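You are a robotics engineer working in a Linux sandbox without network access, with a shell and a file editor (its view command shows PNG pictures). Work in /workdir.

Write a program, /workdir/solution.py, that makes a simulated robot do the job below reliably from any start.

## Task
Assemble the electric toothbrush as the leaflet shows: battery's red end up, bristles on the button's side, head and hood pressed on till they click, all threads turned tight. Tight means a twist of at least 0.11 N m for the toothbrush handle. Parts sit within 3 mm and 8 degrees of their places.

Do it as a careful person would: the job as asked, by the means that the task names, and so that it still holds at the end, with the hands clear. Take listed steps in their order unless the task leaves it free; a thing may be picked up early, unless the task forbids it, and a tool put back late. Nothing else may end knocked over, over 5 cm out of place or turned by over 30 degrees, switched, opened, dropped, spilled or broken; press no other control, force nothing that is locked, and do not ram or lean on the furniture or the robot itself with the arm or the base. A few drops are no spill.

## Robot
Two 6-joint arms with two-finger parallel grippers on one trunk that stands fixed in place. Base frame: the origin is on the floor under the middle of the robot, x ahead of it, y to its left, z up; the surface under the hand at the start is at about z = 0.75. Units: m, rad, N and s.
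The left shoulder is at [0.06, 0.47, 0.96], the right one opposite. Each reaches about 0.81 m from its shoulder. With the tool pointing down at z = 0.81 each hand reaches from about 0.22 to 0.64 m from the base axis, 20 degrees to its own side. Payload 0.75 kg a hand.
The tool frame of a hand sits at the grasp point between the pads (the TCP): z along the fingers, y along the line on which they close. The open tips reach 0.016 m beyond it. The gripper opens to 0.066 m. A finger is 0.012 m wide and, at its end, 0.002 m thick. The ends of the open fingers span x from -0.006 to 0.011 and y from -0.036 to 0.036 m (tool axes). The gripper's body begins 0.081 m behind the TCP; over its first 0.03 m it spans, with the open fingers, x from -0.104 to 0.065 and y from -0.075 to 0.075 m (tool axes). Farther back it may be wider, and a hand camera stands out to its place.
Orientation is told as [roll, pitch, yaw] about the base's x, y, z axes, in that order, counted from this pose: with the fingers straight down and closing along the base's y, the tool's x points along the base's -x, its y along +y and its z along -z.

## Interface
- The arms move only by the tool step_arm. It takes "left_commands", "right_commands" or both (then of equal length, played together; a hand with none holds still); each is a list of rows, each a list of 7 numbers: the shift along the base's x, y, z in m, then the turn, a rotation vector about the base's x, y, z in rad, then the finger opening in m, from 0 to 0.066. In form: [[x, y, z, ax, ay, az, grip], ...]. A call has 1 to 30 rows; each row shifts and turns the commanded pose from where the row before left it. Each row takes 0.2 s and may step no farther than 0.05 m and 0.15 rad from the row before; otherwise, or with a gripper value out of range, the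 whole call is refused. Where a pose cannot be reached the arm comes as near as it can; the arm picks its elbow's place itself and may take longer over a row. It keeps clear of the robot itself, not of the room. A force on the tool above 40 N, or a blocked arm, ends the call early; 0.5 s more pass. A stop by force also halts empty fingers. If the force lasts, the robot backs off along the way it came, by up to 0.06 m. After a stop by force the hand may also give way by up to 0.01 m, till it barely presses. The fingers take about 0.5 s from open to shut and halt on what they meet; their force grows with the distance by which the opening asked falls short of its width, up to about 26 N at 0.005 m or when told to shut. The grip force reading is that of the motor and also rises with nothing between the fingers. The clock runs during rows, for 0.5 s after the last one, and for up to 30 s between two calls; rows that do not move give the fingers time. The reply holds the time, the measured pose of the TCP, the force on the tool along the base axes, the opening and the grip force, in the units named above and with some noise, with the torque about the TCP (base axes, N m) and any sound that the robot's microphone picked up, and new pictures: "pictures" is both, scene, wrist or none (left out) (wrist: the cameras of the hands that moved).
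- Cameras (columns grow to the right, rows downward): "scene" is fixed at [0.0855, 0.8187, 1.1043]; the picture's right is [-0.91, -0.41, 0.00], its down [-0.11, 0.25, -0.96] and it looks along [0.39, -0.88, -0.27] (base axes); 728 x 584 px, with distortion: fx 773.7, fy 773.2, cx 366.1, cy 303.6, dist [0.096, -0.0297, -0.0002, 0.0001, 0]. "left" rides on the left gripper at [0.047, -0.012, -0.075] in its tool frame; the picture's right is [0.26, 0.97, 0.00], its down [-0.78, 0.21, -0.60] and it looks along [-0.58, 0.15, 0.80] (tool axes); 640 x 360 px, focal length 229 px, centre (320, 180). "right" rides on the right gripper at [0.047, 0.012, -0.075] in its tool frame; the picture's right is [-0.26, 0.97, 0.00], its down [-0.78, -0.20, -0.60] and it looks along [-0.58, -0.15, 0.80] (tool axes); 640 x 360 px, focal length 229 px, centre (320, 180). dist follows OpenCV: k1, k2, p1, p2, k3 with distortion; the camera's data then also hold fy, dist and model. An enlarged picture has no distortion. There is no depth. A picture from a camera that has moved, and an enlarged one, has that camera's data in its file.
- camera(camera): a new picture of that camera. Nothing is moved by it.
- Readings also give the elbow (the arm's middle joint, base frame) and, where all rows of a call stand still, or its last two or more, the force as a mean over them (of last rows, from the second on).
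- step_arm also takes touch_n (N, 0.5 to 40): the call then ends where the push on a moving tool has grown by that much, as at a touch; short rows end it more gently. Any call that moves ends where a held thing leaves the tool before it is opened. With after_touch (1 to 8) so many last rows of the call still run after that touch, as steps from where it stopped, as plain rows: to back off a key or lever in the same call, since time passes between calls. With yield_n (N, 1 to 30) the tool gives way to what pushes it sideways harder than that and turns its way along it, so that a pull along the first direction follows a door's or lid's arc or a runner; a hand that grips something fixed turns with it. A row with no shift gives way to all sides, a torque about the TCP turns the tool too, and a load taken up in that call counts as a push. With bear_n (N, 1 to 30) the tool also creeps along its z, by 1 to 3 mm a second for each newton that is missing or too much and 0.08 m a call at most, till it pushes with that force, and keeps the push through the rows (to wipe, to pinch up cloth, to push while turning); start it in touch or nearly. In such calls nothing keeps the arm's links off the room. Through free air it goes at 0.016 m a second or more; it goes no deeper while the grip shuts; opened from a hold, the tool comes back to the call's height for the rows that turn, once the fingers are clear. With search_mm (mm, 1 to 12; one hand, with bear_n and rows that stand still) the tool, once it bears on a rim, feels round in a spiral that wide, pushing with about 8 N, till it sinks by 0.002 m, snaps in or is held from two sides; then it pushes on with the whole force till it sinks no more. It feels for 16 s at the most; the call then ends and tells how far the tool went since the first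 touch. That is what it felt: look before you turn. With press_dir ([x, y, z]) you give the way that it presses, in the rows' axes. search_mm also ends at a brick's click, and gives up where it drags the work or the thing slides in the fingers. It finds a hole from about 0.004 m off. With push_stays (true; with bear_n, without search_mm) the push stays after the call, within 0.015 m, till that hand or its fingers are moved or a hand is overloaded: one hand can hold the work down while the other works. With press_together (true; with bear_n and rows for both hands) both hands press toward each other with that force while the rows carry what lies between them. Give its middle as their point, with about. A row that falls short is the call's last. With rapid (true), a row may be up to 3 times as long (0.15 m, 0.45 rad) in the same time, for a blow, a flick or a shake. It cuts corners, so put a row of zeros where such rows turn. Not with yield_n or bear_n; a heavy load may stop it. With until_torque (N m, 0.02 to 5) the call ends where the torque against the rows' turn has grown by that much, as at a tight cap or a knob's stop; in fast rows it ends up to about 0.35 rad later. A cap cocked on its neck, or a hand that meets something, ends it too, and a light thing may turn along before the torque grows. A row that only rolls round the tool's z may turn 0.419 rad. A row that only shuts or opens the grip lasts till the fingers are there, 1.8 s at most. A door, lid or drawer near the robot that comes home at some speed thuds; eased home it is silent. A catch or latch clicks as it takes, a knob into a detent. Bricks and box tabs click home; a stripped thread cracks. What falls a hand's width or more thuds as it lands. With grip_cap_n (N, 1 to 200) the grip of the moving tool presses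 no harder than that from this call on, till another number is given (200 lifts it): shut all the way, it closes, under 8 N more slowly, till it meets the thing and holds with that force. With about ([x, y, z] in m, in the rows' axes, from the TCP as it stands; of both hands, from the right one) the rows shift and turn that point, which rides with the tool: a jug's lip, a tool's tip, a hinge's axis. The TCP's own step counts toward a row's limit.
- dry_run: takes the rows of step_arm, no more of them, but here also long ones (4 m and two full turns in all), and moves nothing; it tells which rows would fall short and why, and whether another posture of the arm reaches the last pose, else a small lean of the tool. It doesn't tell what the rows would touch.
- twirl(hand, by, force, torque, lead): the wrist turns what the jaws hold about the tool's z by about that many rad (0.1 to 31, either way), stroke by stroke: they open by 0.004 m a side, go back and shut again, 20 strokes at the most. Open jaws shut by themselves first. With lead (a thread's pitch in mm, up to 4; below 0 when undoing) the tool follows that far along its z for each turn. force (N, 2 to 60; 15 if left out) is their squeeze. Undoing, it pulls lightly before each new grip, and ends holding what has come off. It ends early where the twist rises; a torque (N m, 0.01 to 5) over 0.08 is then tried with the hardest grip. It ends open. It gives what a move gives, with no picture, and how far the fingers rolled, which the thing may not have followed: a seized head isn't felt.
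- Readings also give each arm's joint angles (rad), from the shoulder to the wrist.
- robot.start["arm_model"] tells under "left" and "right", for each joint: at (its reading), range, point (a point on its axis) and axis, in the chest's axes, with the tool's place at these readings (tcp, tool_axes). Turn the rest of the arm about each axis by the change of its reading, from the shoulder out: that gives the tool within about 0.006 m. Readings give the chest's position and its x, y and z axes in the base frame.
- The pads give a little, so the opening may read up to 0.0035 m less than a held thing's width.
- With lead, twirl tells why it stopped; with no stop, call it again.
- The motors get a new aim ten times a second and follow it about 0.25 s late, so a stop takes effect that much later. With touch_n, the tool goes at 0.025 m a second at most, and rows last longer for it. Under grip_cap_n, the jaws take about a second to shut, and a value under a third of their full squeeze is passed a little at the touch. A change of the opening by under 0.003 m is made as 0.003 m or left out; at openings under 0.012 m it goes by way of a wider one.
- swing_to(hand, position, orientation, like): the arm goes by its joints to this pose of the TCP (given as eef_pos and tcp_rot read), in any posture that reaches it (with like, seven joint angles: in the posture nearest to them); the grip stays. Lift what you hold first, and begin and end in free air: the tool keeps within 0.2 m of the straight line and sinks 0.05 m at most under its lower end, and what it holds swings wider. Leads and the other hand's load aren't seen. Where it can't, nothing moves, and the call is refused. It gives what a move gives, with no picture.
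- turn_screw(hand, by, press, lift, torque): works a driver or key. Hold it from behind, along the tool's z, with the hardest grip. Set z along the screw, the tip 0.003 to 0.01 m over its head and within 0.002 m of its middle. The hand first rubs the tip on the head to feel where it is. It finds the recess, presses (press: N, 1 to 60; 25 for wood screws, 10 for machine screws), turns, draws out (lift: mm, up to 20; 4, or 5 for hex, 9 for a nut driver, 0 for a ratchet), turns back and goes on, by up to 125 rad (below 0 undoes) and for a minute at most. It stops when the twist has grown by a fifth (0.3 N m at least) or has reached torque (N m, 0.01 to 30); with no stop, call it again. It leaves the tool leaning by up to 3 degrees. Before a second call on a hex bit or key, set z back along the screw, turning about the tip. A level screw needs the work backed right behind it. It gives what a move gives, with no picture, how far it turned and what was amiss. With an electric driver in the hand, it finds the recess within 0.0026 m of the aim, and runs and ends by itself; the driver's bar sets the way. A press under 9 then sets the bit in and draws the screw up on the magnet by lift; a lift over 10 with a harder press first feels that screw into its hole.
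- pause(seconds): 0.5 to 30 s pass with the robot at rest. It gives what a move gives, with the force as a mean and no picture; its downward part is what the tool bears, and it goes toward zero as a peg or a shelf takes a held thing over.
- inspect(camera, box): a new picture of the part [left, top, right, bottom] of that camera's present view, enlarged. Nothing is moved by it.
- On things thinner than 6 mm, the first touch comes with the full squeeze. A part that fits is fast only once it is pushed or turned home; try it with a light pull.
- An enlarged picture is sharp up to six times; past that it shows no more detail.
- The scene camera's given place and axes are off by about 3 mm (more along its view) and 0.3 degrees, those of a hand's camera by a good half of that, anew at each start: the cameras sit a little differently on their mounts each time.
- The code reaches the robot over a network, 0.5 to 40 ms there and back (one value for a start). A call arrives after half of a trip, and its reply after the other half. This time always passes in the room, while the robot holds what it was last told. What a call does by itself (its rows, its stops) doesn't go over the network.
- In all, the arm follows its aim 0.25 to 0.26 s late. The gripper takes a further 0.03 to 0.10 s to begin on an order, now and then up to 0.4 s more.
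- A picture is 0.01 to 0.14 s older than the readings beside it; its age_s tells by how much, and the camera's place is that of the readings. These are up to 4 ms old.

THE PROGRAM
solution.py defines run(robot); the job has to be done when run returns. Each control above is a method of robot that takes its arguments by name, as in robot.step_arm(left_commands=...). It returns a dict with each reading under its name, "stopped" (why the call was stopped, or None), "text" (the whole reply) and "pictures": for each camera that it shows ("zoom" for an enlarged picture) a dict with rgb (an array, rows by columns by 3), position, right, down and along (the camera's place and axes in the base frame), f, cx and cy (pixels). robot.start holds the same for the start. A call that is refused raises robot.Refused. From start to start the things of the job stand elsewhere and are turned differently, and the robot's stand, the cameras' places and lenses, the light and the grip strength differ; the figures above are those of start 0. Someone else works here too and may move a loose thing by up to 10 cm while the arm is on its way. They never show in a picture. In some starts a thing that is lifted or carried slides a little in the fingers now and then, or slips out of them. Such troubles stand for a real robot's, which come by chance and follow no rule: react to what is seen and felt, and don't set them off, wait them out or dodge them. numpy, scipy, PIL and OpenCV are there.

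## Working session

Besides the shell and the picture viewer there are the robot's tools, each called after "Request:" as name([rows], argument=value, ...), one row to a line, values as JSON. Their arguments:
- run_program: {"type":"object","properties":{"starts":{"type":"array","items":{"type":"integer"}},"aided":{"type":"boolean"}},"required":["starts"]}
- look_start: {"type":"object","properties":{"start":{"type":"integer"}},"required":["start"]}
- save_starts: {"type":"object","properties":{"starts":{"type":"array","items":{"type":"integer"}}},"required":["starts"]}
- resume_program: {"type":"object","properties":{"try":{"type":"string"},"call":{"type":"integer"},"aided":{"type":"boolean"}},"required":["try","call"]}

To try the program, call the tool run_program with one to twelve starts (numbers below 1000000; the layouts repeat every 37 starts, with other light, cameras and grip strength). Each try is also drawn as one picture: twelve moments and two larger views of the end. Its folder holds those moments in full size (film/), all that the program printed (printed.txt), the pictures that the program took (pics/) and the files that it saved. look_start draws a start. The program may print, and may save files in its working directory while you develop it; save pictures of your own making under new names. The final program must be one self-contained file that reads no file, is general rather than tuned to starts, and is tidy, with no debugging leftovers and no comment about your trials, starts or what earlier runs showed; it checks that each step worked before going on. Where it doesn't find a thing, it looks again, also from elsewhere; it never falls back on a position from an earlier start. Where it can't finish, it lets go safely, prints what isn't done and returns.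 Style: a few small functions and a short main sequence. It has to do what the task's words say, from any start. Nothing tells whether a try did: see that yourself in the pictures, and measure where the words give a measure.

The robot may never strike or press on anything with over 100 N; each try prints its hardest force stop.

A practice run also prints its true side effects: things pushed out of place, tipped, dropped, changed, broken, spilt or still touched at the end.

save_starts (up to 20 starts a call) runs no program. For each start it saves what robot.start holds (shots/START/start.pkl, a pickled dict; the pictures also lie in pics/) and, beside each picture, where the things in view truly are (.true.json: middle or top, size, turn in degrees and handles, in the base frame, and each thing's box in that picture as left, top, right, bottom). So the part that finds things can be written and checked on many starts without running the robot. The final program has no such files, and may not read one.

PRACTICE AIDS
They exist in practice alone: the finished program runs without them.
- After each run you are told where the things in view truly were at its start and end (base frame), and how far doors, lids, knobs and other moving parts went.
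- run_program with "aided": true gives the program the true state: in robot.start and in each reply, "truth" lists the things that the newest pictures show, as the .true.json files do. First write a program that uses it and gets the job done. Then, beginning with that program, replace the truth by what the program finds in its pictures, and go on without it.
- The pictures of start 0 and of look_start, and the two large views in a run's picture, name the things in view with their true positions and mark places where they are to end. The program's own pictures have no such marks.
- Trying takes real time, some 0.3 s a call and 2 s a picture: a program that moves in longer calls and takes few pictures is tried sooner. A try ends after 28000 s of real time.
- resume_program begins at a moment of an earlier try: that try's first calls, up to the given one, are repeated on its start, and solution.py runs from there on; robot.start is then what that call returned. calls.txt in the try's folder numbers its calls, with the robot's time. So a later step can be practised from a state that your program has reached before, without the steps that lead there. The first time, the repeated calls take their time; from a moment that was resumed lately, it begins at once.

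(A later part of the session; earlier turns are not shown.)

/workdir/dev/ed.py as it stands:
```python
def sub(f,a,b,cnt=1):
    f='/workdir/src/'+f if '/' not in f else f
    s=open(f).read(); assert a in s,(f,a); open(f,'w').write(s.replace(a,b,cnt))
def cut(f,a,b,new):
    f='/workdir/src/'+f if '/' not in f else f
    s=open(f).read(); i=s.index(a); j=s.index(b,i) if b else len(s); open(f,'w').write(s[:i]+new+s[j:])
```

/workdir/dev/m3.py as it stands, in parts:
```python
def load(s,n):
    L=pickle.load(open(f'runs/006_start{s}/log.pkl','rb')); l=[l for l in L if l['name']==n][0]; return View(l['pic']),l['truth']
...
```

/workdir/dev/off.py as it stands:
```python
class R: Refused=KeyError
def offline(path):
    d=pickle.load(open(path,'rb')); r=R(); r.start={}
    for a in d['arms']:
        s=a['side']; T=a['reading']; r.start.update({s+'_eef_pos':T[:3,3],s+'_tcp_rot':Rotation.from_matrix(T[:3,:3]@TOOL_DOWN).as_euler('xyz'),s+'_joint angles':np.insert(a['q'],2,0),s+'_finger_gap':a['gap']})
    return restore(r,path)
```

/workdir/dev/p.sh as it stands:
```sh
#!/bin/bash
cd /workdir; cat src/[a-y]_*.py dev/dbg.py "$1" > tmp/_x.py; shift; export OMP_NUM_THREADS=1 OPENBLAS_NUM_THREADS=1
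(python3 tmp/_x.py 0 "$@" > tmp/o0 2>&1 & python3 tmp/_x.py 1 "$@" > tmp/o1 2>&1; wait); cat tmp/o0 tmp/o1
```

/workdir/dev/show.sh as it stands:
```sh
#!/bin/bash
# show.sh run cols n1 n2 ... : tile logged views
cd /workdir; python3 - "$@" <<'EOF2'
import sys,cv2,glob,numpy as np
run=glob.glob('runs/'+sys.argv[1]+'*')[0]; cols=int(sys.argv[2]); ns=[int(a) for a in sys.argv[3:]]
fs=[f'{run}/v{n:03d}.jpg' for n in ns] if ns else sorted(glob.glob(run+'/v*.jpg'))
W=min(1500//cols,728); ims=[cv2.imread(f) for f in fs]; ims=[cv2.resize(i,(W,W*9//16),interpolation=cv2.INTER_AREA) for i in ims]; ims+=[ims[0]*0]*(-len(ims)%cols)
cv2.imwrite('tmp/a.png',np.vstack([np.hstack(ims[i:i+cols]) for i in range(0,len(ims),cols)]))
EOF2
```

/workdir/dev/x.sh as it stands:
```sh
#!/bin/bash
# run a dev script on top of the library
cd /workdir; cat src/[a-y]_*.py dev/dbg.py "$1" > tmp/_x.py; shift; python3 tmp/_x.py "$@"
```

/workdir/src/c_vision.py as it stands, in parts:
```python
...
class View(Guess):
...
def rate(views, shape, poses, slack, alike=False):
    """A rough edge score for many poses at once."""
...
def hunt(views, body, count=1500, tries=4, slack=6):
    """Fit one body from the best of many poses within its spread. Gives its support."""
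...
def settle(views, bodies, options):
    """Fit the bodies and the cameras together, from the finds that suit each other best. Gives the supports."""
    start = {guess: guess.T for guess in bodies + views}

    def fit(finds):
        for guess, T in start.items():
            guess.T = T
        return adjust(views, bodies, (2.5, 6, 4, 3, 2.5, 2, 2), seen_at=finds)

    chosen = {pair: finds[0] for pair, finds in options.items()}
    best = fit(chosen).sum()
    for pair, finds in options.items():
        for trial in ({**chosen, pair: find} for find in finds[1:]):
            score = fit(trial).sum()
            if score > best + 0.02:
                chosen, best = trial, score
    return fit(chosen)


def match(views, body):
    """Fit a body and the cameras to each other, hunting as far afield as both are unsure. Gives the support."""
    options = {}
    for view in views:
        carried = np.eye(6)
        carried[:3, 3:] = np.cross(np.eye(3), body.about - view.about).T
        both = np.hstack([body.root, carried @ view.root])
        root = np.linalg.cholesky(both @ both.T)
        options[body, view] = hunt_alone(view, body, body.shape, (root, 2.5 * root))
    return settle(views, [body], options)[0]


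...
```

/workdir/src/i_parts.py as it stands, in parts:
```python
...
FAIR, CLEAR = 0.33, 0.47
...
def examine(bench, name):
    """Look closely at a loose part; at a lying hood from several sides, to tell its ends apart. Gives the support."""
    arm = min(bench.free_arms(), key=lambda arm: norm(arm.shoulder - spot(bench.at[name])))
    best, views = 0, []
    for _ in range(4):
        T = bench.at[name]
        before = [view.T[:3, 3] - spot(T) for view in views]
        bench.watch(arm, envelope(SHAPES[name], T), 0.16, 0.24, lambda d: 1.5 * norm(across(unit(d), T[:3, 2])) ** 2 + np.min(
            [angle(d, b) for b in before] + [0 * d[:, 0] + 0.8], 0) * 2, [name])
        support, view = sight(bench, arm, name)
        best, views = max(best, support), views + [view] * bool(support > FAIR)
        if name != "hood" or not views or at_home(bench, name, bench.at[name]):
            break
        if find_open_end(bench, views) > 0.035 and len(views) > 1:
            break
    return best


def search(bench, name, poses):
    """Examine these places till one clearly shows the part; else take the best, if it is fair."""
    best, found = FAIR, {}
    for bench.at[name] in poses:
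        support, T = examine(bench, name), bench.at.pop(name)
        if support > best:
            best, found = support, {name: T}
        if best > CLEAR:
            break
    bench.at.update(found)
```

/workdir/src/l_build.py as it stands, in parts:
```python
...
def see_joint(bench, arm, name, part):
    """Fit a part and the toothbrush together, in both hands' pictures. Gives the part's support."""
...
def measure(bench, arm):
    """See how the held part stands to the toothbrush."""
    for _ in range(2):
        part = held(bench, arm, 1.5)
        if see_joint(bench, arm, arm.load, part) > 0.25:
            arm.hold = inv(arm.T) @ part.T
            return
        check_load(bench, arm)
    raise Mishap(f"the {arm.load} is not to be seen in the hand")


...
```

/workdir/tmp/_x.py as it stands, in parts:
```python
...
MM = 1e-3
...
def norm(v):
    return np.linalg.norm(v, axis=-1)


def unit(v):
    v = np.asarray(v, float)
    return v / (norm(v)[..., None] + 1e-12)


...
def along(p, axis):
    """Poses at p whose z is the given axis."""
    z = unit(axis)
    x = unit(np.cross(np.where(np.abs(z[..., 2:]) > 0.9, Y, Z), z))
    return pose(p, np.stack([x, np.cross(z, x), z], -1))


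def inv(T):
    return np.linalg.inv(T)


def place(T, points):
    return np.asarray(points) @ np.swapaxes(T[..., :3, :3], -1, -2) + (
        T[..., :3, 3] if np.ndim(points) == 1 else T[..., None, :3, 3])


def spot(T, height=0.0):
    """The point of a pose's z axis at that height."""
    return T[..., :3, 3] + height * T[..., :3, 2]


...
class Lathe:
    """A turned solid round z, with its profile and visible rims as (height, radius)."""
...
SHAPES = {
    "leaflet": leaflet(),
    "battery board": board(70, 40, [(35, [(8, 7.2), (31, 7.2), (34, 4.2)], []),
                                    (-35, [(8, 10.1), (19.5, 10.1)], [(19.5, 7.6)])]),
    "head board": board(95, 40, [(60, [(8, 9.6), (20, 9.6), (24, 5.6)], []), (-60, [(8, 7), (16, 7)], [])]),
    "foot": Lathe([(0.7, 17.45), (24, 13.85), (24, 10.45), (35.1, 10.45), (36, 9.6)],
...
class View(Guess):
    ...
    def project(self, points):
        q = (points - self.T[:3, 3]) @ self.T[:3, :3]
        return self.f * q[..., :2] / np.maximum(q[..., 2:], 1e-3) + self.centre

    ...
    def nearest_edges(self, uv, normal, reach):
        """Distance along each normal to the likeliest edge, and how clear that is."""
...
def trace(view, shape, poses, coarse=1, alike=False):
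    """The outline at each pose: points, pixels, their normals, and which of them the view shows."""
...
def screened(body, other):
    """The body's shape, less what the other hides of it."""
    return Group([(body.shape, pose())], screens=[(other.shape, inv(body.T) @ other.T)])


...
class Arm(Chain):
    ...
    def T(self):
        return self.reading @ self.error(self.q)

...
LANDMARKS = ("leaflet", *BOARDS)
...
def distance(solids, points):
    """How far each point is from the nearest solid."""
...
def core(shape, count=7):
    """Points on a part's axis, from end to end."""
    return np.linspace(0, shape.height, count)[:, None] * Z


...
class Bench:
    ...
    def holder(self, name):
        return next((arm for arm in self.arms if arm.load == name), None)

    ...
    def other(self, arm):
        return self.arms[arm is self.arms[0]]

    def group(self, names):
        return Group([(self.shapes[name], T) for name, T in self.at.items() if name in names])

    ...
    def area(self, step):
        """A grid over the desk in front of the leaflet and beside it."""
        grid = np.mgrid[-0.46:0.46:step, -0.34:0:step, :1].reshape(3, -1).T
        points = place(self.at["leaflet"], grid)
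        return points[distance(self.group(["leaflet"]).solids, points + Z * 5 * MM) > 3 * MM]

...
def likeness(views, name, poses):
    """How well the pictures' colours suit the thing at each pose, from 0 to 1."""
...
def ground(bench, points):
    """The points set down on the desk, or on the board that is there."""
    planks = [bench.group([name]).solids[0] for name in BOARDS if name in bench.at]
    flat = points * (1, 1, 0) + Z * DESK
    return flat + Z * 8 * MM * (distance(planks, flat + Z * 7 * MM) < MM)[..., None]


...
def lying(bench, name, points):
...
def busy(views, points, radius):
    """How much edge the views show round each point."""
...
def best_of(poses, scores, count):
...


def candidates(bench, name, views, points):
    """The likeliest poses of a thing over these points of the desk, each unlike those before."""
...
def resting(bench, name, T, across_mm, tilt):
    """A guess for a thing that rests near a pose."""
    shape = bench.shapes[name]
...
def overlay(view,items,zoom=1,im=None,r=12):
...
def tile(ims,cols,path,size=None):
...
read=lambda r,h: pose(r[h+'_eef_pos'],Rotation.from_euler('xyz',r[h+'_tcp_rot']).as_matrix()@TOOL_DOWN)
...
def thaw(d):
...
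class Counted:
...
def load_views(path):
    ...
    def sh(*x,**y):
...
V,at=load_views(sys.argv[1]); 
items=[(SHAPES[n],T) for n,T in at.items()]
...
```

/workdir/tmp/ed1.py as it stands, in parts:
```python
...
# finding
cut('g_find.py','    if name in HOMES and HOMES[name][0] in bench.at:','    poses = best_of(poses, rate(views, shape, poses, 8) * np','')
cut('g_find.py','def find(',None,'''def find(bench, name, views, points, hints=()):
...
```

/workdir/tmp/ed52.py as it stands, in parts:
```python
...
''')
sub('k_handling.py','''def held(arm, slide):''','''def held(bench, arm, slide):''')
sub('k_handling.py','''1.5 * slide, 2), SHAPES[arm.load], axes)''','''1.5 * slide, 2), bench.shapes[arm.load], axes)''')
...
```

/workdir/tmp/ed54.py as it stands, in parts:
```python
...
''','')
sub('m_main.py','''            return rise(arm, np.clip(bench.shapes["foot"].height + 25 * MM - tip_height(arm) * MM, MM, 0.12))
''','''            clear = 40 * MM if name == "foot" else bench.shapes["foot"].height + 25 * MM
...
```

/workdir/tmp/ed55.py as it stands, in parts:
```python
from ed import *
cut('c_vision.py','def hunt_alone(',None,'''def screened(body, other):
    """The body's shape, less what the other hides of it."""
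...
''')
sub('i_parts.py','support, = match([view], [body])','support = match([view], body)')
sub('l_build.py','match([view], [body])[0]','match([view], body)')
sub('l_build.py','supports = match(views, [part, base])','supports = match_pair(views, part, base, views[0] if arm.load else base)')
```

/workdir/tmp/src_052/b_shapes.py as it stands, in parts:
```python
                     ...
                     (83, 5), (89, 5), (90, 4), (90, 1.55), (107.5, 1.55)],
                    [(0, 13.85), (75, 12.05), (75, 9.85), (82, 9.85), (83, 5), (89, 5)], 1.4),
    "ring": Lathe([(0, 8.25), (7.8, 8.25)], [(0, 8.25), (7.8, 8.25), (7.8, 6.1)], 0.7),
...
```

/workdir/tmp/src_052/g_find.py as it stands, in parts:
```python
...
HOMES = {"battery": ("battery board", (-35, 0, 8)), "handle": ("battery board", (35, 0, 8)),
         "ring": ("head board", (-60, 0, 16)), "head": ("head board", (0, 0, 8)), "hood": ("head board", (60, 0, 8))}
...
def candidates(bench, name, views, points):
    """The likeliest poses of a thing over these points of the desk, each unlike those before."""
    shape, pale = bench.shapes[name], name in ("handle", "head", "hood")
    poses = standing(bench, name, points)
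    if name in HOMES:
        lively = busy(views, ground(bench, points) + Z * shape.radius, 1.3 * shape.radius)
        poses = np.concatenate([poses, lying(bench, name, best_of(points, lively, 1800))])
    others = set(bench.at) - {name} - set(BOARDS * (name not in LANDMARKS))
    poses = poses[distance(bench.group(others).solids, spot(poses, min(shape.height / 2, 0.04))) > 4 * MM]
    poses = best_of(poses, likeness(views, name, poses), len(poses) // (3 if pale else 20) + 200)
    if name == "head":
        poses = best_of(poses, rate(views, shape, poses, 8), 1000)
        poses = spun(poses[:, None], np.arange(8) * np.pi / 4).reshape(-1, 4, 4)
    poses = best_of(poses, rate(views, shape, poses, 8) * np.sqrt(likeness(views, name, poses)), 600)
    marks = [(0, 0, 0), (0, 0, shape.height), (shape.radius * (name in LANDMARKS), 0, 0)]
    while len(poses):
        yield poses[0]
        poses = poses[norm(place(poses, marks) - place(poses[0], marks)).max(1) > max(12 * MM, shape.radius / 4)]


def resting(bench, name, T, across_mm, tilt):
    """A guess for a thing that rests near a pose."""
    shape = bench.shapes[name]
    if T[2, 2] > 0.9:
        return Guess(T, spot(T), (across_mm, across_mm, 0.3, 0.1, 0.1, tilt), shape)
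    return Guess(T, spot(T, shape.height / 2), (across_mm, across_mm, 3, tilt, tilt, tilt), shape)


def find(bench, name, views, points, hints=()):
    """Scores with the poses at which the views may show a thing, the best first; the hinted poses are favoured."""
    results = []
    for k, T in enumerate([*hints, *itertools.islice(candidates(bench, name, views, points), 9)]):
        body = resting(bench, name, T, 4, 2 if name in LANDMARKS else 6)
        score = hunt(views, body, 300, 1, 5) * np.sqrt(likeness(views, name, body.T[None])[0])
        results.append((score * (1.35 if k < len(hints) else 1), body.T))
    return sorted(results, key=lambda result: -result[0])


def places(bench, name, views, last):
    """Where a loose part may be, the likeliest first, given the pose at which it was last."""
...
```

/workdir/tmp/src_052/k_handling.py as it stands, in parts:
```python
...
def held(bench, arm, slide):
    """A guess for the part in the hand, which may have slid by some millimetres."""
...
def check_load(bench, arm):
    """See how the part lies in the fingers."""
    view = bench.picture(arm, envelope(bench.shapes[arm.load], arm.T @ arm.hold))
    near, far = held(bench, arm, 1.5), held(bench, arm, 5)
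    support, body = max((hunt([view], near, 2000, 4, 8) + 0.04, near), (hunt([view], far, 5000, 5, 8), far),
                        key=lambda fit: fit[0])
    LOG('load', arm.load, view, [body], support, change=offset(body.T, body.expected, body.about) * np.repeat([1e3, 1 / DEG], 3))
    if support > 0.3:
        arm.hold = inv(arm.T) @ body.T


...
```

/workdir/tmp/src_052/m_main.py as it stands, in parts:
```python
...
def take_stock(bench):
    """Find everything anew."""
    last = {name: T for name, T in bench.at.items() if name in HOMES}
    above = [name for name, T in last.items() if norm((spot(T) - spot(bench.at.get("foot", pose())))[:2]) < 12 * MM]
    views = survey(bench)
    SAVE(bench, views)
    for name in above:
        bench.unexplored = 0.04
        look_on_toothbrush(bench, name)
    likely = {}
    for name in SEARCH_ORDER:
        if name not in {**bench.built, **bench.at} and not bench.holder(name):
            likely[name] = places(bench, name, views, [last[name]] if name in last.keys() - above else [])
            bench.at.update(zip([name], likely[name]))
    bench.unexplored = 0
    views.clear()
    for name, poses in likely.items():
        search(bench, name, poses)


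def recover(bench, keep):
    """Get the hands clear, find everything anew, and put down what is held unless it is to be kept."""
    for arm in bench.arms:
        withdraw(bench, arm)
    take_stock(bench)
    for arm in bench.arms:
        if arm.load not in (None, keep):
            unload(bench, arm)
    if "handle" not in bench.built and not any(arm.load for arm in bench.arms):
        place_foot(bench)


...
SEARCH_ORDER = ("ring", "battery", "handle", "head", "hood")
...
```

View /workdir/tmp/a.png

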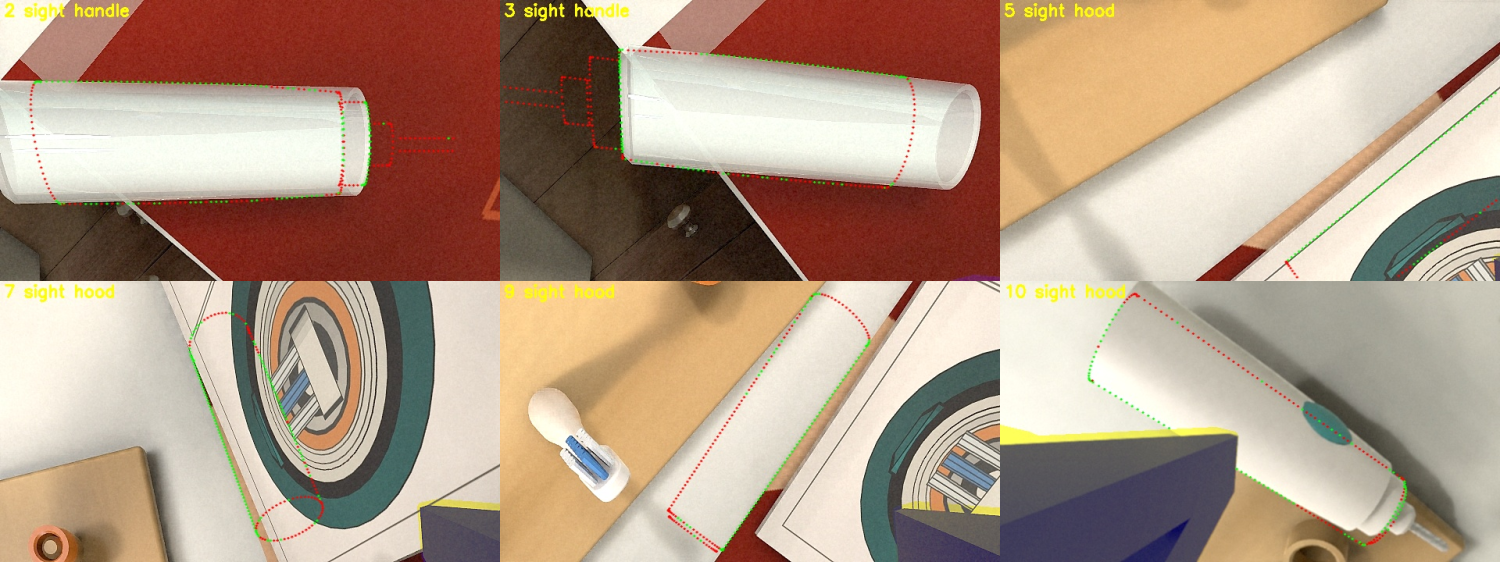

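View /workdir/tmp/b.png

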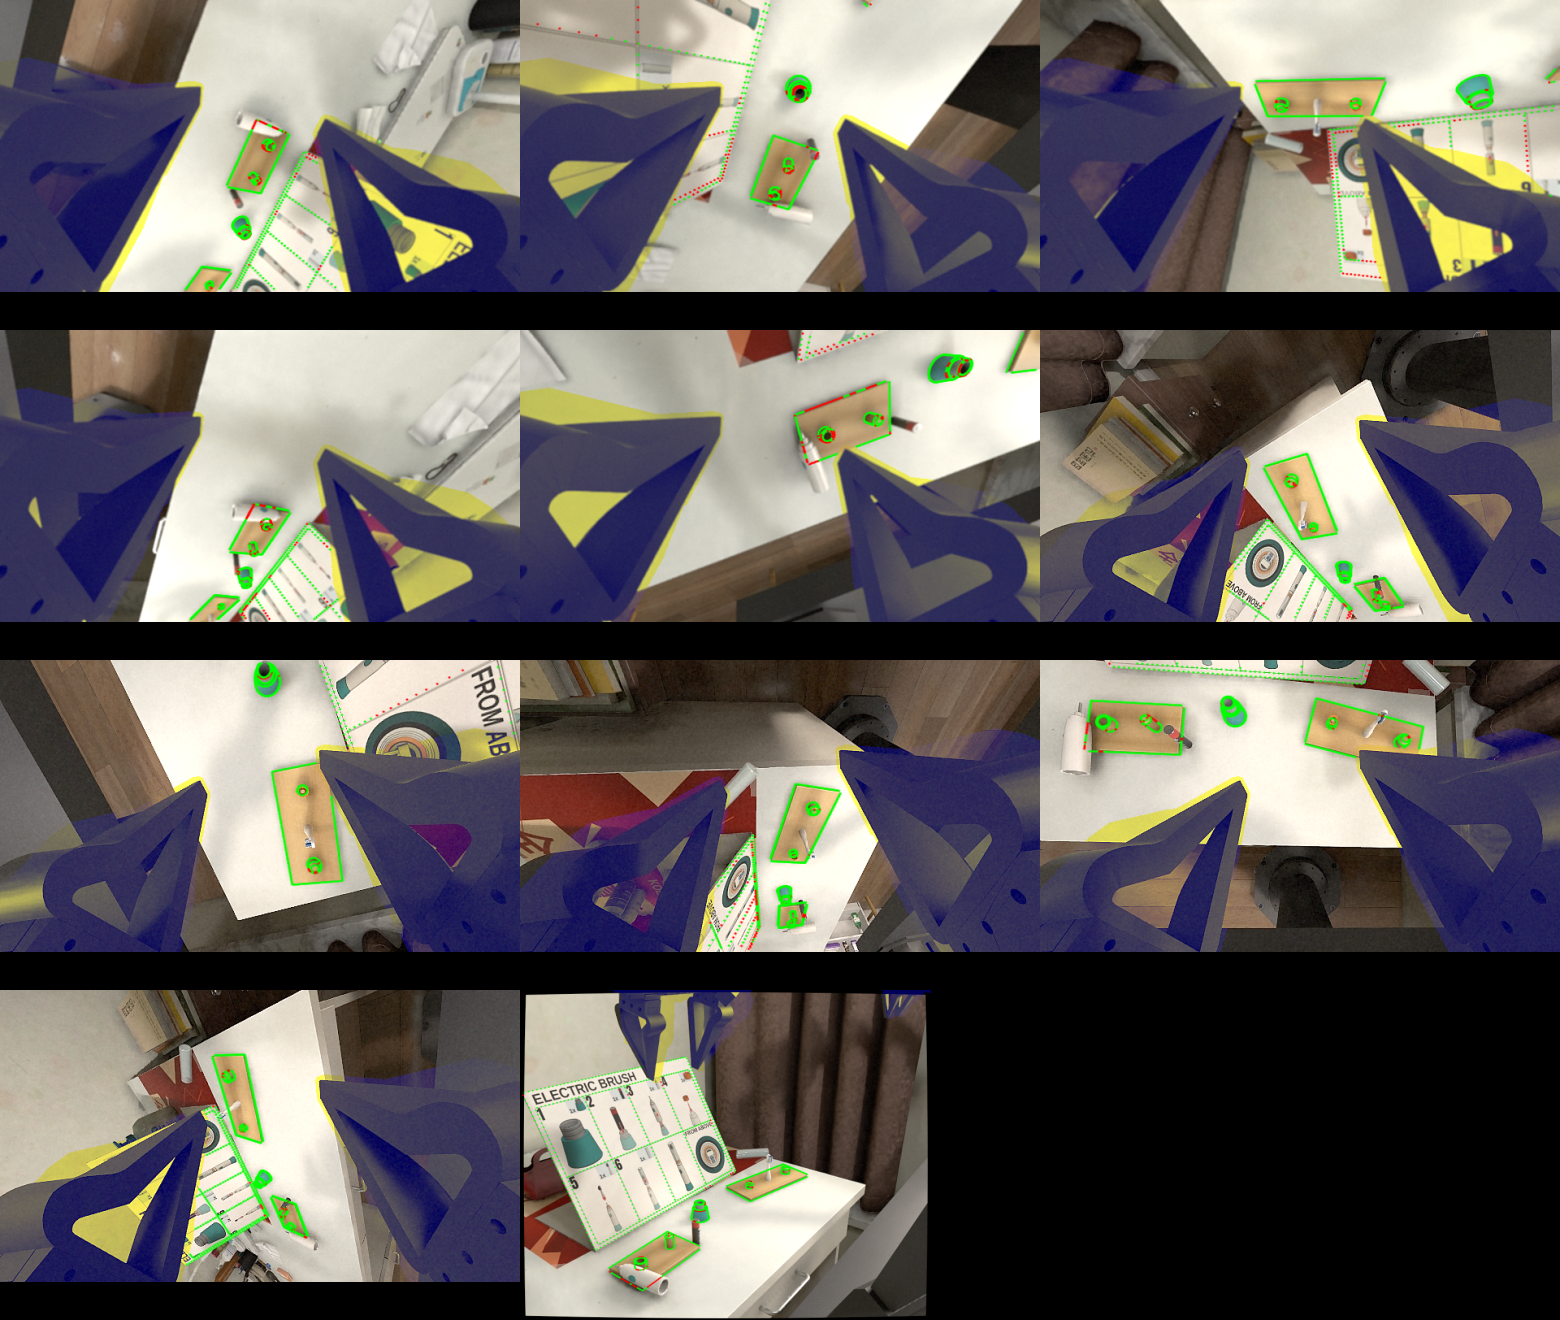

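```bash
cd /workdir && cat > tmp/ed56.py <<'EOF'
from ed import *
cut('c_vision.py','    chosen = {pair: finds[0]','def match(','''    choices = [dict(zip(options, finds)) for finds in itertools.product(*options.values())]
    return fit(max(choices, key=lambda choice: fit(choice).sum() + 0.02 * (choice is choices[0])))


''')
EOF
PYTHONPATH=dev python3 tmp/ed56.py; cat > dev/t22.py <<'EOF'
exec(open('/workdir/dev/off.py').read())
b=offline('runs/052_start152/keep_s1.pkl'); V,at=load_views('runs/052_start152/views42.pkl'); b.at=dict(at)
name='handle'; sh=SHAPES[name]; ax=unit([1,.08,-.03]); T=along(np.array([450,368,770])*MM-ax*sh.height/2,ax)
body=resting(b,name,T,4,6); s=hunt(V,body,300,1,5); print(s,likeness(V,name,body.T[None]),spot(body.T,sh.height/2),body.T[:3,2]); T=body.T
print([round(likeness([v],name,T[None])[0],2) for v in V]); print([round(rate([v],sh,T[None],8)[0],2) for v in V])
points=b.area(5*MM); lively=busy(V,ground(b,points)+Z*sh.radius,1.3*sh.radius)
near=norm((points-spot(T,sh.height/2))[:,:2])<6*MM
rank=np.argsort(np.argsort(-lively)); print(len(points),rank[near])
poses=lying(b,name,best_of(points,lively,1800)); 
d=lambda P: norm(place(P,core(sh,2))-place(T,core(sh,2))).max(1)*1e3
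print('lying',d(poses).min())
L=likeness(V,name,poses); k=np.argsort(d(poses))[:5]; print(d(poses)[k],np.argsort(np.argsort(-L))[k],len(poses),rate(V,sh,poses[k],8),L[k])
for C in itertools.islice(candidates(b,name,V,points),14): print((spot(C,sh.height/2)*1e3).round(),C[:3,2].round(2),rate(V,sh,C[None],8).round(2),likeness(V,name,C[None]).round(2))
EOF
bash dev/x.sh dev/t22.py
```

```text
0.38976400893057167 [0.871] [0.449 0.37  0.77 ] [ 0.995  0.097 -0.021]
[np.float64(0.84), np.float64(0.8), np.float64(0.0), np.float64(0.78), np.float64(0.84), np.float64(0.73), np.float64(0.0), np.float64(0.67), np.float64(0.78), np.float64(0.75), np.float64(0.66)]
[np.float64(0.48), np.float64(0.42), np.float64(0.0), np.float64(0.46), np.float64(0.46), np.float64(0.31), np.float64(0.0), np.float64(0.27), np.float64(0.4), np.float64(0.35), np.float64(0.54)]
10897 [702 695 506 526]
lying 5.3220204276418475
[5.322 5.709 6.84  7.037 9.066] [338 283 286 298 547] 64800 [0.364 0.37  0.364 0.37  0.355] [0.88  0.883 0.882 0.882 0.87 ]
[ 611. -166.  764.] [0.77 0.64 0.  ] [0.57] [0.74]
[ 611. -161.  764.] [0.64 0.77 0.  ] [0.56] [0.72]
[ 591. -186.  764.] [-0.77 -0.64  0.  ] [0.49] [0.71]
[ 586. -186.  764.] [-0.64 -0.77  0.  ] [0.49] [0.71]
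[ 621. -156.  764.] [0.77 0.64 0.  ] [0.51] [0.64]
[ 616. -161.  764.] [0.87 0.5  0.  ] [0.48] [0.69]
[ 611. -156.  764.] [0.5  0.87 0.  ] [0.45] [0.69]
[ 596. -176.  764.] [-0.64 -0.77  0.  ] [0.47] [0.67]
[ 591. -186.  764.] [-0.5  -0.87  0.  ] [0.43] [0.69]
[ 586. -181.  764.] [-0.87 -0.5   0.  ] [0.42] [0.69]
[ 601. -171.  764.] [0.64 0.77 0.  ] [0.47] [0.68]
[ 606. -171.  764.] [0.87 0.5  0.  ] [0.46] [0.71]
[451. 369. 772.] [1. 0. 0.] [0.43] [0.88]
[422. 364. 768.] [-1.    0.   -0.07] [0.38] [0.87]
```

```bash
cd /workdir && cat > tmp/ed57.py <<'EOF'
from ed import *
cut('g_find.py','    poses = best_of(poses, rate(views, shape, poses, 8) * np.sqrt','def resting(','''    scores = rate(views, shape, poses, 8) * np.sqrt(likeness(views, name, poses))
    marks = place(poses, [(0, 0, 0), (0, 0, shape.height), (shape.radius * (name in LANDMARKS), 0, 0)])
    while scores.max(initial=0) > 0:
        best = scores.argmax()
        yield poses[best]
        scores *= norm(marks - marks[best]).max(1) > max(12 * MM, shape.radius / 4)
        scores[norm((marks - marks[best]).mean(1)) < 0.04] *= 1 if name in LANDMARKS else 0.93


''')
sub('i_parts.py','''def search(bench, name, poses):
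    """Examine these places till one clearly shows the part; else take the best, if it is fair."""
    best, found = FAIR, {}
    for bench.at[name] in poses:
        support, T = examine(bench, name), bench.at.pop(name)
        if support > best:
            best, found = support, {name: T}
        if best > CLEAR:
            break
    bench.at.update(found)
''','''def search(bench, name, poses):
    """Examine these places till one clearly shows the part; else take the best, if it is fair. Gives the support."""
    best, found = FAIR, {}
    bench.at.pop(name, None)
    for bench.at[name] in poses:
        support, T = examine(bench, name), bench.at.pop(name)
        if support > best:
            best, found = support, {name: T}
        if best > CLEAR:
            break
    bench.at.update(found)
    return best


def find_parts(bench, names, views, last):
    """Find these loose parts in the views, then look at each. Till then, its likeliest place counts as taken."""
    likely = {name: places(bench, name, views, [last[name]] if name in last else []) for name in names}
    bench.at.update({name: poses[0] for name, poses in likely.items() if poses})
    bench.unexplored, sure = 0, []
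    for name, poses in likely.items():
        taken = bench.group(sure).solids
        if search(bench, name, [T for T in poses if distance(taken, spot(T, SHAPES[name].height / 2)) > 2 * MM]) > CLEAR:
            sure.append(name)
''')
sub('i_parts.py','''    best, views = 0, []
    for _ in range(4):''','''    if norm(arm.shoulder - spot(bench.at[name])) > 0.8 and bench.other(arm).load:
        return CLEAR + 0.01
    best, views = 0, []
    for _ in range(4):''')
cut('m_main.py','    likely = {}','def recover(','''    loose = [name for name in SEARCH_ORDER if name not in {**bench.built, **bench.at} and not bench.holder(name)]
    find_parts(bench, loose, views, {name: last[name] for name in last.keys() - above})


''')
sub('k_handling.py','''    near, far = held(bench, arm, 1.5), held(bench, arm, 5)
''','''    near, far = held(bench, arm, 1.5), held(bench, arm, 5)
    if "foot" in bench.at:
        near.shape = far.shape = screened(near, resting(bench, "foot", bench.at["foot"], 1, 1))
''')
sub('l_build.py','if see_joint(bench, arm, arm.load, part) > 0.25:','if see_joint(bench, arm, arm.load, part) > (0.19 if arm.load == "battery" else 0.27):')
EOF
PYTHONPATH=dev python3 tmp/ed57.py; cat > dev/t23.py <<'EOF'
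exec(open('/workdir/dev/off.py').read())
import re
LOG=lambda *a,**k: None
jobs=[]
for run in sorted(glob.glob('runs/04[1-9]*')+glob.glob('runs/05*')):
    fs=sorted(glob.glob(run+'/views*.pkl'),key=lambda f:int(re.findall(r'(\d+)\.pkl',f)[0]))
    m=re.search(r'TRUTH finding the parts (.*)',open(run+'/log.txt').read()) if fs else None
    if m: jobs.append((run,fs[0],m[1]))
for run,f,tr in jobs[int(sys.argv[1])::2]:
    b=offline(run+'/keep_s1.pkl'); V,at=load_views(f); b.at={k:v for k,v in at.items() if k not in HOMES}
    t={n:np.array(eval(c))*MM for n,c in re.findall(r'(\w+)(\[.*?\])',tr)}; d=spot(at['foot'],.018)-t['foot']; out=[]
    for name in SEARCH_ORDER:
        if name not in t: continue
        P=places(b,name,V,[]); e=[norm(spot(T,SHAPES[name].height/2)-t[name]-d)*1e3 for T in P]
        k=[i for i,x in enumerate(e) if x<9]; out.append(f'{name}:{k[:1] if k else "MISS "+str(np.round(e))}')
    print(run[5:],*out)
EOF
time bash dev/p.sh dev/t23.py
```

```text
041_start37 ring:[0] battery:[0] handle:[0] head:[0] hood:[0]
041_start45 ring:[0] battery:[0] handle:[0] head:[0] hood:[0]
041_start48 ring:[0] battery:[0] handle:[0] head:[0] hood:[0]
042_start48 ring:[0] battery:[0] handle:[0] head:[0] hood:[0]
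042_start75 ring:[0] battery:[0] handle:[0] head:[0] hood:[0]
049_start113 ring:[0] battery:[0] handle:[0] head:[0] hood:[0]
049_start117 ring:[0] battery:[0] handle:[0] head:[0] hood:[0]
052_start117 ring:[0] battery:[0] handle:[0] head:[0] hood:[0]
052_start120 ring:[0] battery:[0] handle:[0] head:[0] hood:[0]
041_start38 ring:[0] battery:[0] handle:MISS [ 33. 118. 395. 368.  38.] head:[0] hood:[0]
041_start47 ring:[0] battery:[0] handle:[0] head:[0] hood:[0]
041_start49 ring:[0] battery:[0] handle:[0] head:[0] hood:[0]
042_start49 ring:[0] battery:[0] handle:[0] head:[0] hood:[0]
042_start82 ring:[0] battery:[0] handle:[0] head:[0] hood:[2]
049_start114 ring:[0] battery:[0] handle:MISS [ 34. 332.  39.  52. 102.] head:[0] hood:[0]
049_start152 ring:[0] battery:[0] handle:[0] head:[0] hood:[0]
052_start118 ring:[0] battery:[0] handle:[0] head:[0] hood:[0]
052_start152 ring:[0] battery:[0] handle:[0] head:[0] hood:[0]
real	6m16.026s
user	12m15.960s
sys	0m1.136s
```

```bash
cd /workdir && for r in 041_start38 049_start114; do grep -E "find handle|sight handle|TRUTH finding|AT " runs/$r/log.txt | head -12 | cut -c1-250; done; grep -E "find hood|sight hood|TRUTH finding|AT " runs/042_start82/log.txt | head -12 | cut -c1-250;  cat > dev/t24.py <<'EOF'
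exec(open('/workdir/dev/off.py').read())
import re
run=glob.glob('runs/'+sys.argv[1]+'*')[0]; name=sys.argv[2]; sh=SHAPES[name]
f=sorted(glob.glob(run+'/views*.pkl'),key=lambda f:int(re.findall(r'(\d+)\.pkl',f)[0]))[0]
b=offline(run+'/keep_s1.pkl'); T=b.at[name]; V,at=load_views(f); b.at={k:v for k,v in at.items() if k not in HOMES}
print('final',spot(T,sh.height/2),T[:3,2],rate(V,sh,T[None],8),likeness(V,name,T[None]))
for C in itertools.islice(candidates(b,name,V,b.area(5*MM)),14):
    body=resting(b,name,C,4,6); s=hunt(V,body,300,1,5)
    print((spot(C,sh.height/2)*1e3).round(),C[:3,2].round(2),rate(V,sh,C[None],8).round(2),likeness(V,name,C[None]).round(2),'->',round(s,2),(spot(body.T,sh.height/2)*1e3).round(),body.T[:3,2].round(2))
ims=[]
for v in V:
    u=v.project(spot(T,sh.height/2)).astype(int)
    if (u>0).all() and (u<v.size).all(): ims.append(cv2.resize(cv2.getRectSubPix(overlay(v,[(sh,T)],r=4),(140,140),tuple(map(float,u))),(300,300)))
tile(ims,5,sys.argv[3])
EOF
bash dev/x.sh dev/t24.py 049_start114 handle tmp/a.png; bash dev/x.sh dev/t24.py 041_start38 handle tmp/b.png
```

```text
- find handle 0.43 at=[416.6,268.3,768.2] axis=[-0.76,0.64,0.11]
4 sight handle 0.63
   TRUTH finding the parts foot[377,65,768]y-92t0 battery[395,348,757]y178t90 ring[322,-68,770]y-72t0 handle[421,268,769]y-79t84 head[340,-126,790]y-72t0 hood[378,-111,770]y88t90
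   AT {'foot': [372, 65, 768], 'ring': [316, -70, 769], 'battery': [390, 349, 758], 'handle': [416, 268, 772], 'head': [336, -125, 790], 'hood': [372, -112, 770]}
22 sight handle 0.63
- find handle 0.4 at=[470.6,219.7,761.3] axis=[0.24,0.97,0.01]
- find handle 0.34 at=[461.6,186.6,764.1] axis=[-0.27,-0.96,0.08]
- find handle 0.26 at=[455.1,267.8,770.6] axis=[-0.97,0.24,-0.09]
2 sight handle [0.52]
   TRUTH finding the parts foot[426,99,768]y-104t0 battery[436,272,783]y30t0 ring[402,20,770]y-89t0 handle[475,217,763]y-101t92 head[403,-40,790]y-89t0 hood[417,-167,762]y175t90
   AT {'foot': [423, 101, 768], 'ring': [397, 21, 770], 'battery': [430, 273, 783], 'handle': [468, 220, 764], 'head': [401, -40, 790], 'hood': [416, -169, 763]}
24 sight handle [0.54]
- find hood 0.36 at=[365.3,-162.9,792.1] axis=[0.0,0.0,1.0]
10 sight hood 0.39
12 sight hood 0.52
   TRUTH finding the parts foot[389,67,768]y-78t0 battery[399,116,757]y-114t90 ring[341,-47,770]y-75t0 handle[258,177,763]y-127t92 head[355,-105,790]y-75t0 hood[371,-163,800]y-75t0
   AT {'foot': [382, 67, 768], 'battery': [392, 116, 755], 'handle': [251, 178, 766], 'head': [350, -104, 790], 'hood': [363, -164, 796]}
- find hood 0.35 at=[365.1,-163.5,792.0] axis=[-0.0,-0.0,1.0]
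28 sight hood 0.38
30 sight hood 0.49
- find hood 0.32 at=[365.2,-163.8,792.0] axis=[0.0,0.0,1.0]
45 sight hood 0.44
47 sight hood 0.51
52 sight hood 0.47
final [0.468 0.22  0.764] [ 0.254  0.967 -0.022] [0.462] [0.851]
[463. 193. 764.] [-0.34 -0.94  0.  ] [0.47] [0.9] -> 0.33 [463. 191. 763.] [-0.27 -0.96  0.08]
[453. 273. 768.] [-0.98  0.17  0.07] [0.38] [0.83] -> 0.28 [456. 268. 770.] [-0.96  0.26 -0.07]
[468. 198. 764.] [-0.17 -0.98  0.  ] [0.44] [0.92] -> 0.35 [464. 194. 762.] [-0.29 -0.95  0.09]
[433. 238. 764.] [0.17 0.98 0.  ] [0.39] [0.8] -> 0.25 [438. 239. 758.] [ 0.12  0.99 -0.05]
[453. 263. 768.] [-0.94  0.34  0.07] [0.38] [0.82] -> 0.28 [456. 266. 772.] [-0.96  0.28 -0.04]
[463. 183. 764.] [-0.17 -0.98  0.  ] [0.43] [0.88] -> 0.37 [462. 187. 764.] [-0.27 -0.96  0.08]
[413. 313. 764.] [ 0.94 -0.34  0.  ] [0.37] [0.72] -> 0.27 [412. 309. 770.] [ 0.95 -0.31 -0.06]
[ 510. -101.  764.] [-0.17 -0.98  0.  ] [0.36] [0.83] -> 0.26 [ 519. -101.  758.] [-0.08 -1.   -0.03]
[448. 298. 764.] [-0.34 -0.94  0.  ] [0.33] [0.88] -> 0.22 [435. 299. 765.] [-0.22 -0.97 -0.08]
[458. 278. 768.] [-0.94  0.34  0.07] [0.38] [0.81] -> 0.27 [458. 276. 767.] [-0.96  0.26 -0.06]
[459. 158. 764.] [0.17 0.98 0.  ] [0.34] [0.73] -> 0.23 [456. 161. 761.] [ 0.28  0.9  -0.34]
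[438. 253. 764.] [0.17 0.98 0.  ] [0.39] [0.74] -> 0.25 [440. 247. 762.] [0.22 0.97 0.1 ]
[468. 218. 764.] [0.17 0.98 0.  ] [0.45] [0.87] -> 0.43 [470. 220. 762.] [0.24 0.97 0.02]
[444.  48. 764.] [-0.17  0.98  0.  ] [0.32] [0.8] -> 0.18 [447.  50. 759.] [-0.17  0.99 -0.  ]
final [0.416 0.268 0.772] [-0.765  0.633  0.12 ] [0.448] [0.803]
[438. 249. 768.] [ 0.76 -0.64 -0.07] [0.48] [0.81] -> 0.4 [441. 247. 762.] [ 0.76 -0.63 -0.13]
[449. 249. 764.] [ 0.77 -0.64  0.  ] [0.45] [0.8] -> 0.41 [442. 247. 764.] [ 0.77 -0.63 -0.11]
[ 366. -126.  772.] [-0.34 -0.94  0.  ] [0.43] [0.81] -> 0.31 [ 370. -125.  770.] [-0.36 -0.93  0.01]
[438. 244. 768.] [ 0.64 -0.76 -0.07] [0.46] [0.81] -> 0.4 [441. 245. 764.] [ 0.7  -0.7  -0.14]
[499. 349. 764.] [-0.64 -0.77  0.  ] [0.37] [0.72] -> 0.33 [499. 349. 759.] [-0.64 -0.77 -0.01]
[381. -96. 768.] [ 0.34  0.94 -0.07] [0.41] [0.77] -> 0.27 [381. -95. 769.] [ 0.3   0.95 -0.01]
[443. 249. 768.] [ 0.86 -0.5  -0.07] [0.42] [0.8] -> 0.42 [442. 247. 764.] [ 0.76 -0.64 -0.1 ]
[454. 284. 764.] [ 0.5  -0.87  0.  ] [0.35] [0.84] -> 0.27 [454. 275. 757.] [ 0.65 -0.75 -0.08]
[359. 334. 764.] [1. 0. 0.] [0.31] [0.76] -> 0.27 [362. 337. 759.] [ 1.   -0.01 -0.06]
[399. 324. 768.] [ 0.   -1.    0.07] [0.38] [0.69] -> 0.27 [397. 319. 763.] [-0.04 -0.99  0.14]
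[489. 349. 764.] [-0.34 -0.94  0.  ] [0.35] [0.8] -> 0.3 [489. 353. 760.] [-0.27 -0.96  0.04]
[504. 308. 804.] [0. 0. 1.] [0.33] [0.8] -> 0.2 [507. 306. 804.] [-0.  0.  1.]
[397.  64. 764.] [-1.  0.  0.] [0.33] [0.72] -> 0.2 [392.  61. 757.] [-0.99 -0.11 -0.01]
[419. 309. 764.] [-0.94  0.34  0.  ] [0.37] [0.78] -> 0.25 [421. 306. 761.] [-0.89  0.41  0.18]
```

View /workdir/tmp/a.png

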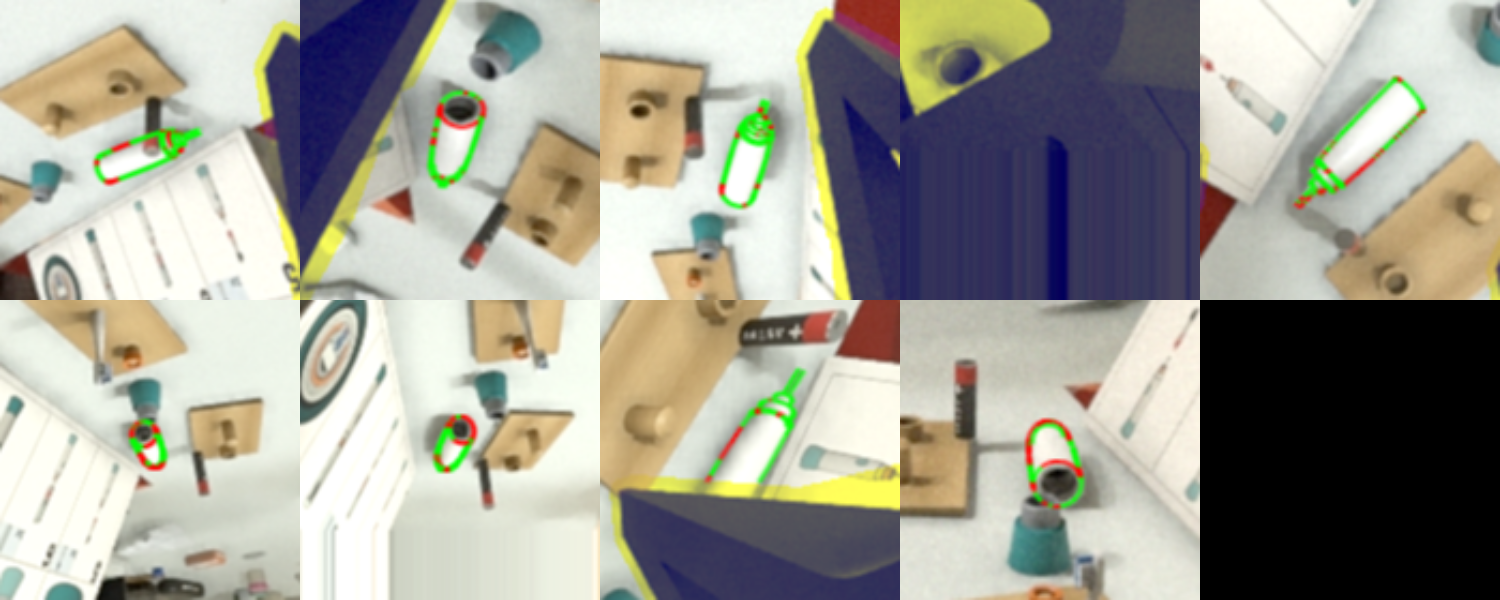

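```bash
cd /workdir && cat > dev/t25.py <<'EOF'
import re
acc=[]
for run in sorted(glob.glob('runs/04[1-9]*')+glob.glob('runs/05*')):
    try: L=open(run+'/log.txt').read()
    except: continue
    for n in re.findall(r'(\d+) sight handle \[?0\.[5-9]',L):
        d,Ts=pickle.load(open(f'{run}/v{int(n):03d}.pkl','rb')); v=thaw(d); T=Ts[0][0]
        e=place(inv(T),v.T[:3,3])
        if e[2]<-0.04:
            row=[]
            for r in np.arange(9.5,13,.25):
                sh=Lathe([(0,r),(.1,r)],[(0,r)],1); _,uv,nn,seen=(a[0] for a in trace(v,sh,T[None]))
                if seen.sum()<20: break
                m,c=v.nearest_edges(uv[seen],nn[seen],1.5); row.append((c*(np.abs(m)<.8)).mean())
            else: print(run[5:],n,e.round(2),np.round(row,1))
EOF
bash dev/x.sh dev/t25.py
```

```text
(no output)
```

```bash
cd /workdir && sed -i 's/if e\[2\]<-0.04:/if e[2]<-0.01:/; s/sh=Lathe(\[(0,r),(.1,r)\],\[(0,r)\],1)/sh=Lathe([(0,r),(5,r)],[(0,r)],1); sh.walls=[]/' dev/t25.py && bash dev/x.sh dev/t25.py; grep -h "sight handle" runs/05*/log.txt | head; bash dev/show.sh 052_start120 3 2 3 4 5 6 7 >/dev/null; grep -n "handle" runs/052_start120/log.txt | head -12 | cut -c1-120
```

```text
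2 sight handle [0.6]
23 sight handle [0.6]
2 sight handle [0.71]
15 sight handle [0.65]
2 sight handle [0.67]
18 sight handle [0.62]
2 sight handle [0.26, 0.12, 0.12]
3 sight handle [0.28, 0.13, 0.13]
15:- find handle 0.47 at=[372.0,318.4,762.3] axis=[-0.43,0.9,-0.03]
16:- find handle 0.42 at=[385.5,288.1,763.5] axis=[0.41,-0.91,0.07]
30:2 sight handle [0.67]
37:   TRUTH finding the parts foot[368,104,768]y-90t0 battery[286,323,783]y41t0 ring[320,-3,770]y-91t0 handle[369,314,76
38:   AT {'foot': [369, 107, 768], 'ring': [317, -2, 770], 'battery': [288, 329, 783], 'handle': [373, 320, 766], 'head'
41:   TRUTH standing the foot foot[368,104,768]y-90t0 battery[286,323,783]y41t0 ring[320,-3,770]y-91t0 handle[369,314,76
63:   TRUTH putting the battery in foot[367,104,768]y-90t0 battery[368,104,781]y26t0 ring[320,-3,770]y-91t0 handle[369,3
65:- grip handle cost=2.3 tilt=62.0 left=1.0 take=0.06
66:18 sight handle [0.62]
69:- grasp handle miss=[1.4,-1.0,0.1] turn=[-0.06,0.27,-0.47]
70:- gap handle gap=26.4 force=27.2
71:   [handle_held @128 t=97 482MB]
```

```bash
cd /workdir && cat > tmp/ed58.py <<'EOF'
from ed import *
sub('b_shapes.py','[(0, 13.85), (75, 12.05), (75, 9.85), (82, 9.85), (83, 5), (89, 5)]','[(0, 13.85), (0, 10.6), (75, 12.05), (75, 9.85), (82, 9.85), (83, 5), (89, 5)]')
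sub('g_find.py','''        scores *= norm(marks - marks[best]).max(1) > max(12 * MM, shape.radius / 4)
        scores[norm((marks - marks[best]).mean(1)) < 0.04] *= 1 if name in LANDMARKS else 0.93
''','''        apart = norm(marks - marks[best]).max(1)
        scores *= (apart > max(12 * MM, shape.radius / 4)) * np.where(apart < 0.04, 1 if name in LANDMARKS else 0.9, 1)
''')
sub('g_find.py','views, points), 9)]','views, points), 12)]')
EOF
PYTHONPATH=dev python3 tmp/ed58.py; sed -i "s/for name in SEARCH_ORDER:/for name in ('handle','hood'):/" dev/t23.py; time bash dev/p.sh dev/t23.py; grep -B12 -A12 "MISHAP" runs/052_start117/log.txt | grep -v "adv \|find " | cut -c1-220
```

```text
041_start37 handle:[0] hood:[1]
041_start45 handle:[0] hood:[0]
041_start48 handle:[0] hood:[0]
042_start48 handle:[0] hood:[0]
042_start75 handle:[0] hood:[1]
049_start113 handle:[0] hood:[0]
049_start117 handle:[0] hood:[0]
052_start117 handle:[0] hood:[0]
052_start120 handle:[0] hood:[0]
041_start38 handle:[0] hood:[0]
041_start47 handle:[0] hood:[0]
041_start49 handle:[0] hood:[0]
042_start49 handle:[0] hood:[0]
042_start82 handle:[0] hood:[2]
049_start114 handle:[0] hood:[0]
049_start152 handle:[0] hood:[0]
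052_start118 handle:[0] hood:[0]
052_start152 handle:[0] hood:[0]
   [both @304 t=116 483MB]
- tight  [0.0, 0.15, 0.15, 0.12, 0.2, 0.18, 0.15, 0.22, 0.22, 0.22, 0.23] idle=0.01
45 load foot 0.6 change=[0.3,-0.3,-0.3,-0.5,-1.5,0.1]
- down foot miss=[-0.2,1.1,0.5]
46 sight foot [0.64]
   TRUTH tightening the handle foot[414,66,768]y135t0 battery[415,66,781]y-15t0 ring[380,-49,770]y-111t0 handle[414,66,828]y-14t0 head[358,-105,790]y-111t0 hood[360,-164,770]y152t90
   [s6 @340 t=119 483MB]
- grip ring cost=1.3 tilt=20.0 left=1.0 take=0.09
47 sight ring [0.0, 0.0, 0.0]
   MISHAP @344 Mishap('the ring is not where it was') fit_part:2081 fetch:2053 pick:1571 look_at:1550
   TRUTH mishap foot[414,66,768]y135t0 battery[415,66,781]y-15t0 ring[380,-49,770]y-111t0 handle[414,66,828]y-14t0 head[358,-105,790]y-111t0 hood[360,-164,770]y152t90
   [m345 @345 t=120 483MB]
- landmark leaflet 0.42 at=[557.5,16.4,750.2]
- landmark boards [0.53, 0.49] at=[[364.0,258.4,749.9],[363.0,-107.7,750.1]]
- landmark foot 0.52 at=[419.5,63.4,749.6]
real	3m14.710s
user	6m18.818s
sys	0m0.867s
```

```bash
cd /workdir && grep -E "ring" runs/052_start117/log.txt | head -8 | cut -c1-220; bash dev/show.sh 052_start117 2 0 47; sed -n '/^def candidates/,/^def resting/p' src/g_find.py
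```

```text
- find ring 0.51 at=[384.5,-51.3,769.8] axis=[0.0,0.0,1.0]
- find ring 0.23 at=[366.6,296.0,762.5] axis=[0.0,-0.0,1.0]
0 sight ring [0.69]
   TRUTH finding the parts foot[416,66,768]y-87t0 battery[420,248,775]y124t0 ring[380,-49,770]y-111t0 handle[324,226,771]y-83t92 head[358,-105,790]y-111t0 hood[360,-164,770]y152t90
   AT {'foot': [421, 64, 768], 'ring': [385, -52, 770], 'battery': [427, 248, 775], 'handle': [328, 227, 773], 'head': [365, -108, 790], 'hood': [364, -168, 771]}
   TRUTH standing the foot foot[416,66,768]y-87t0 battery[420,248,775]y124t0 ring[380,-49,770]y-111t0 handle[324,226,771]y-83t92 head[358,-105,790]y-111t0 hood[360,-164,770]y152t90
   TRUTH putting the battery in foot[416,65,768]y-87t0 battery[416,66,781]y123t0 ring[380,-49,770]y-111t0 handle[324,226,771]y-83t92 head[358,-105,790]y-111t0 hood[360,-164,770]y152t90
   TRUTH putting the handle on foot[417,65,768]y-87t0 battery[417,65,781]y123t0 ring[380,-49,770]y-111t0 handle[417,65,833]y118t0 head[358,-105,790]y-111t0 hood[360,-164,770]y152t90
def candidates(bench, name, views, points):
    """The likeliest poses of a thing over these points of the desk, each unlike those before."""
    shape, pale = bench.shapes[name], name in ("handle", "head", "hood")
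    poses = standing(bench, name, points)
    if name in HOMES:
        lively = busy(views, ground(bench, points) + Z * shape.radius, 1.3 * shape.radius)
        poses = np.concatenate([poses, lying(bench, name, best_of(points, lively, 1800))])
    others = set(bench.at) - {name} - set(BOARDS * (name not in LANDMARKS))
    poses = poses[distance(bench.group(others).solids, spot(poses, min(shape.height / 2, 0.04))) > 4 * MM]
    poses = best_of(poses, likeness(views, name, poses), len(poses) // (3 if pale else 20) + 200)
    if name == "head":
        poses = best_of(poses, rate(views, shape, poses, 8), 1000)
        poses = spun(poses[:, None], np.arange(8) * np.pi / 4).reshape(-1, 4, 4)
    scores = rate(views, shape, poses, 8) * np.sqrt(likeness(views, name, poses))
    marks = place(poses, [(0, 0, 0), (0, 0, shape.height), (shape.radius * (name in LANDMARKS), 0, 0)])
    while scores.max(initial=0) > 0:
        best = scores.argmax()
        yield poses[best]
        apart = norm(marks - marks[best]).max(1)
        scores *= (apart > max(12 * MM, shape.radius / 4)) * np.where(apart < 0.04, 1 if name in LANDMARKS else 0.9, 1)


def resting(bench, name, T, across_mm, tilt):
```

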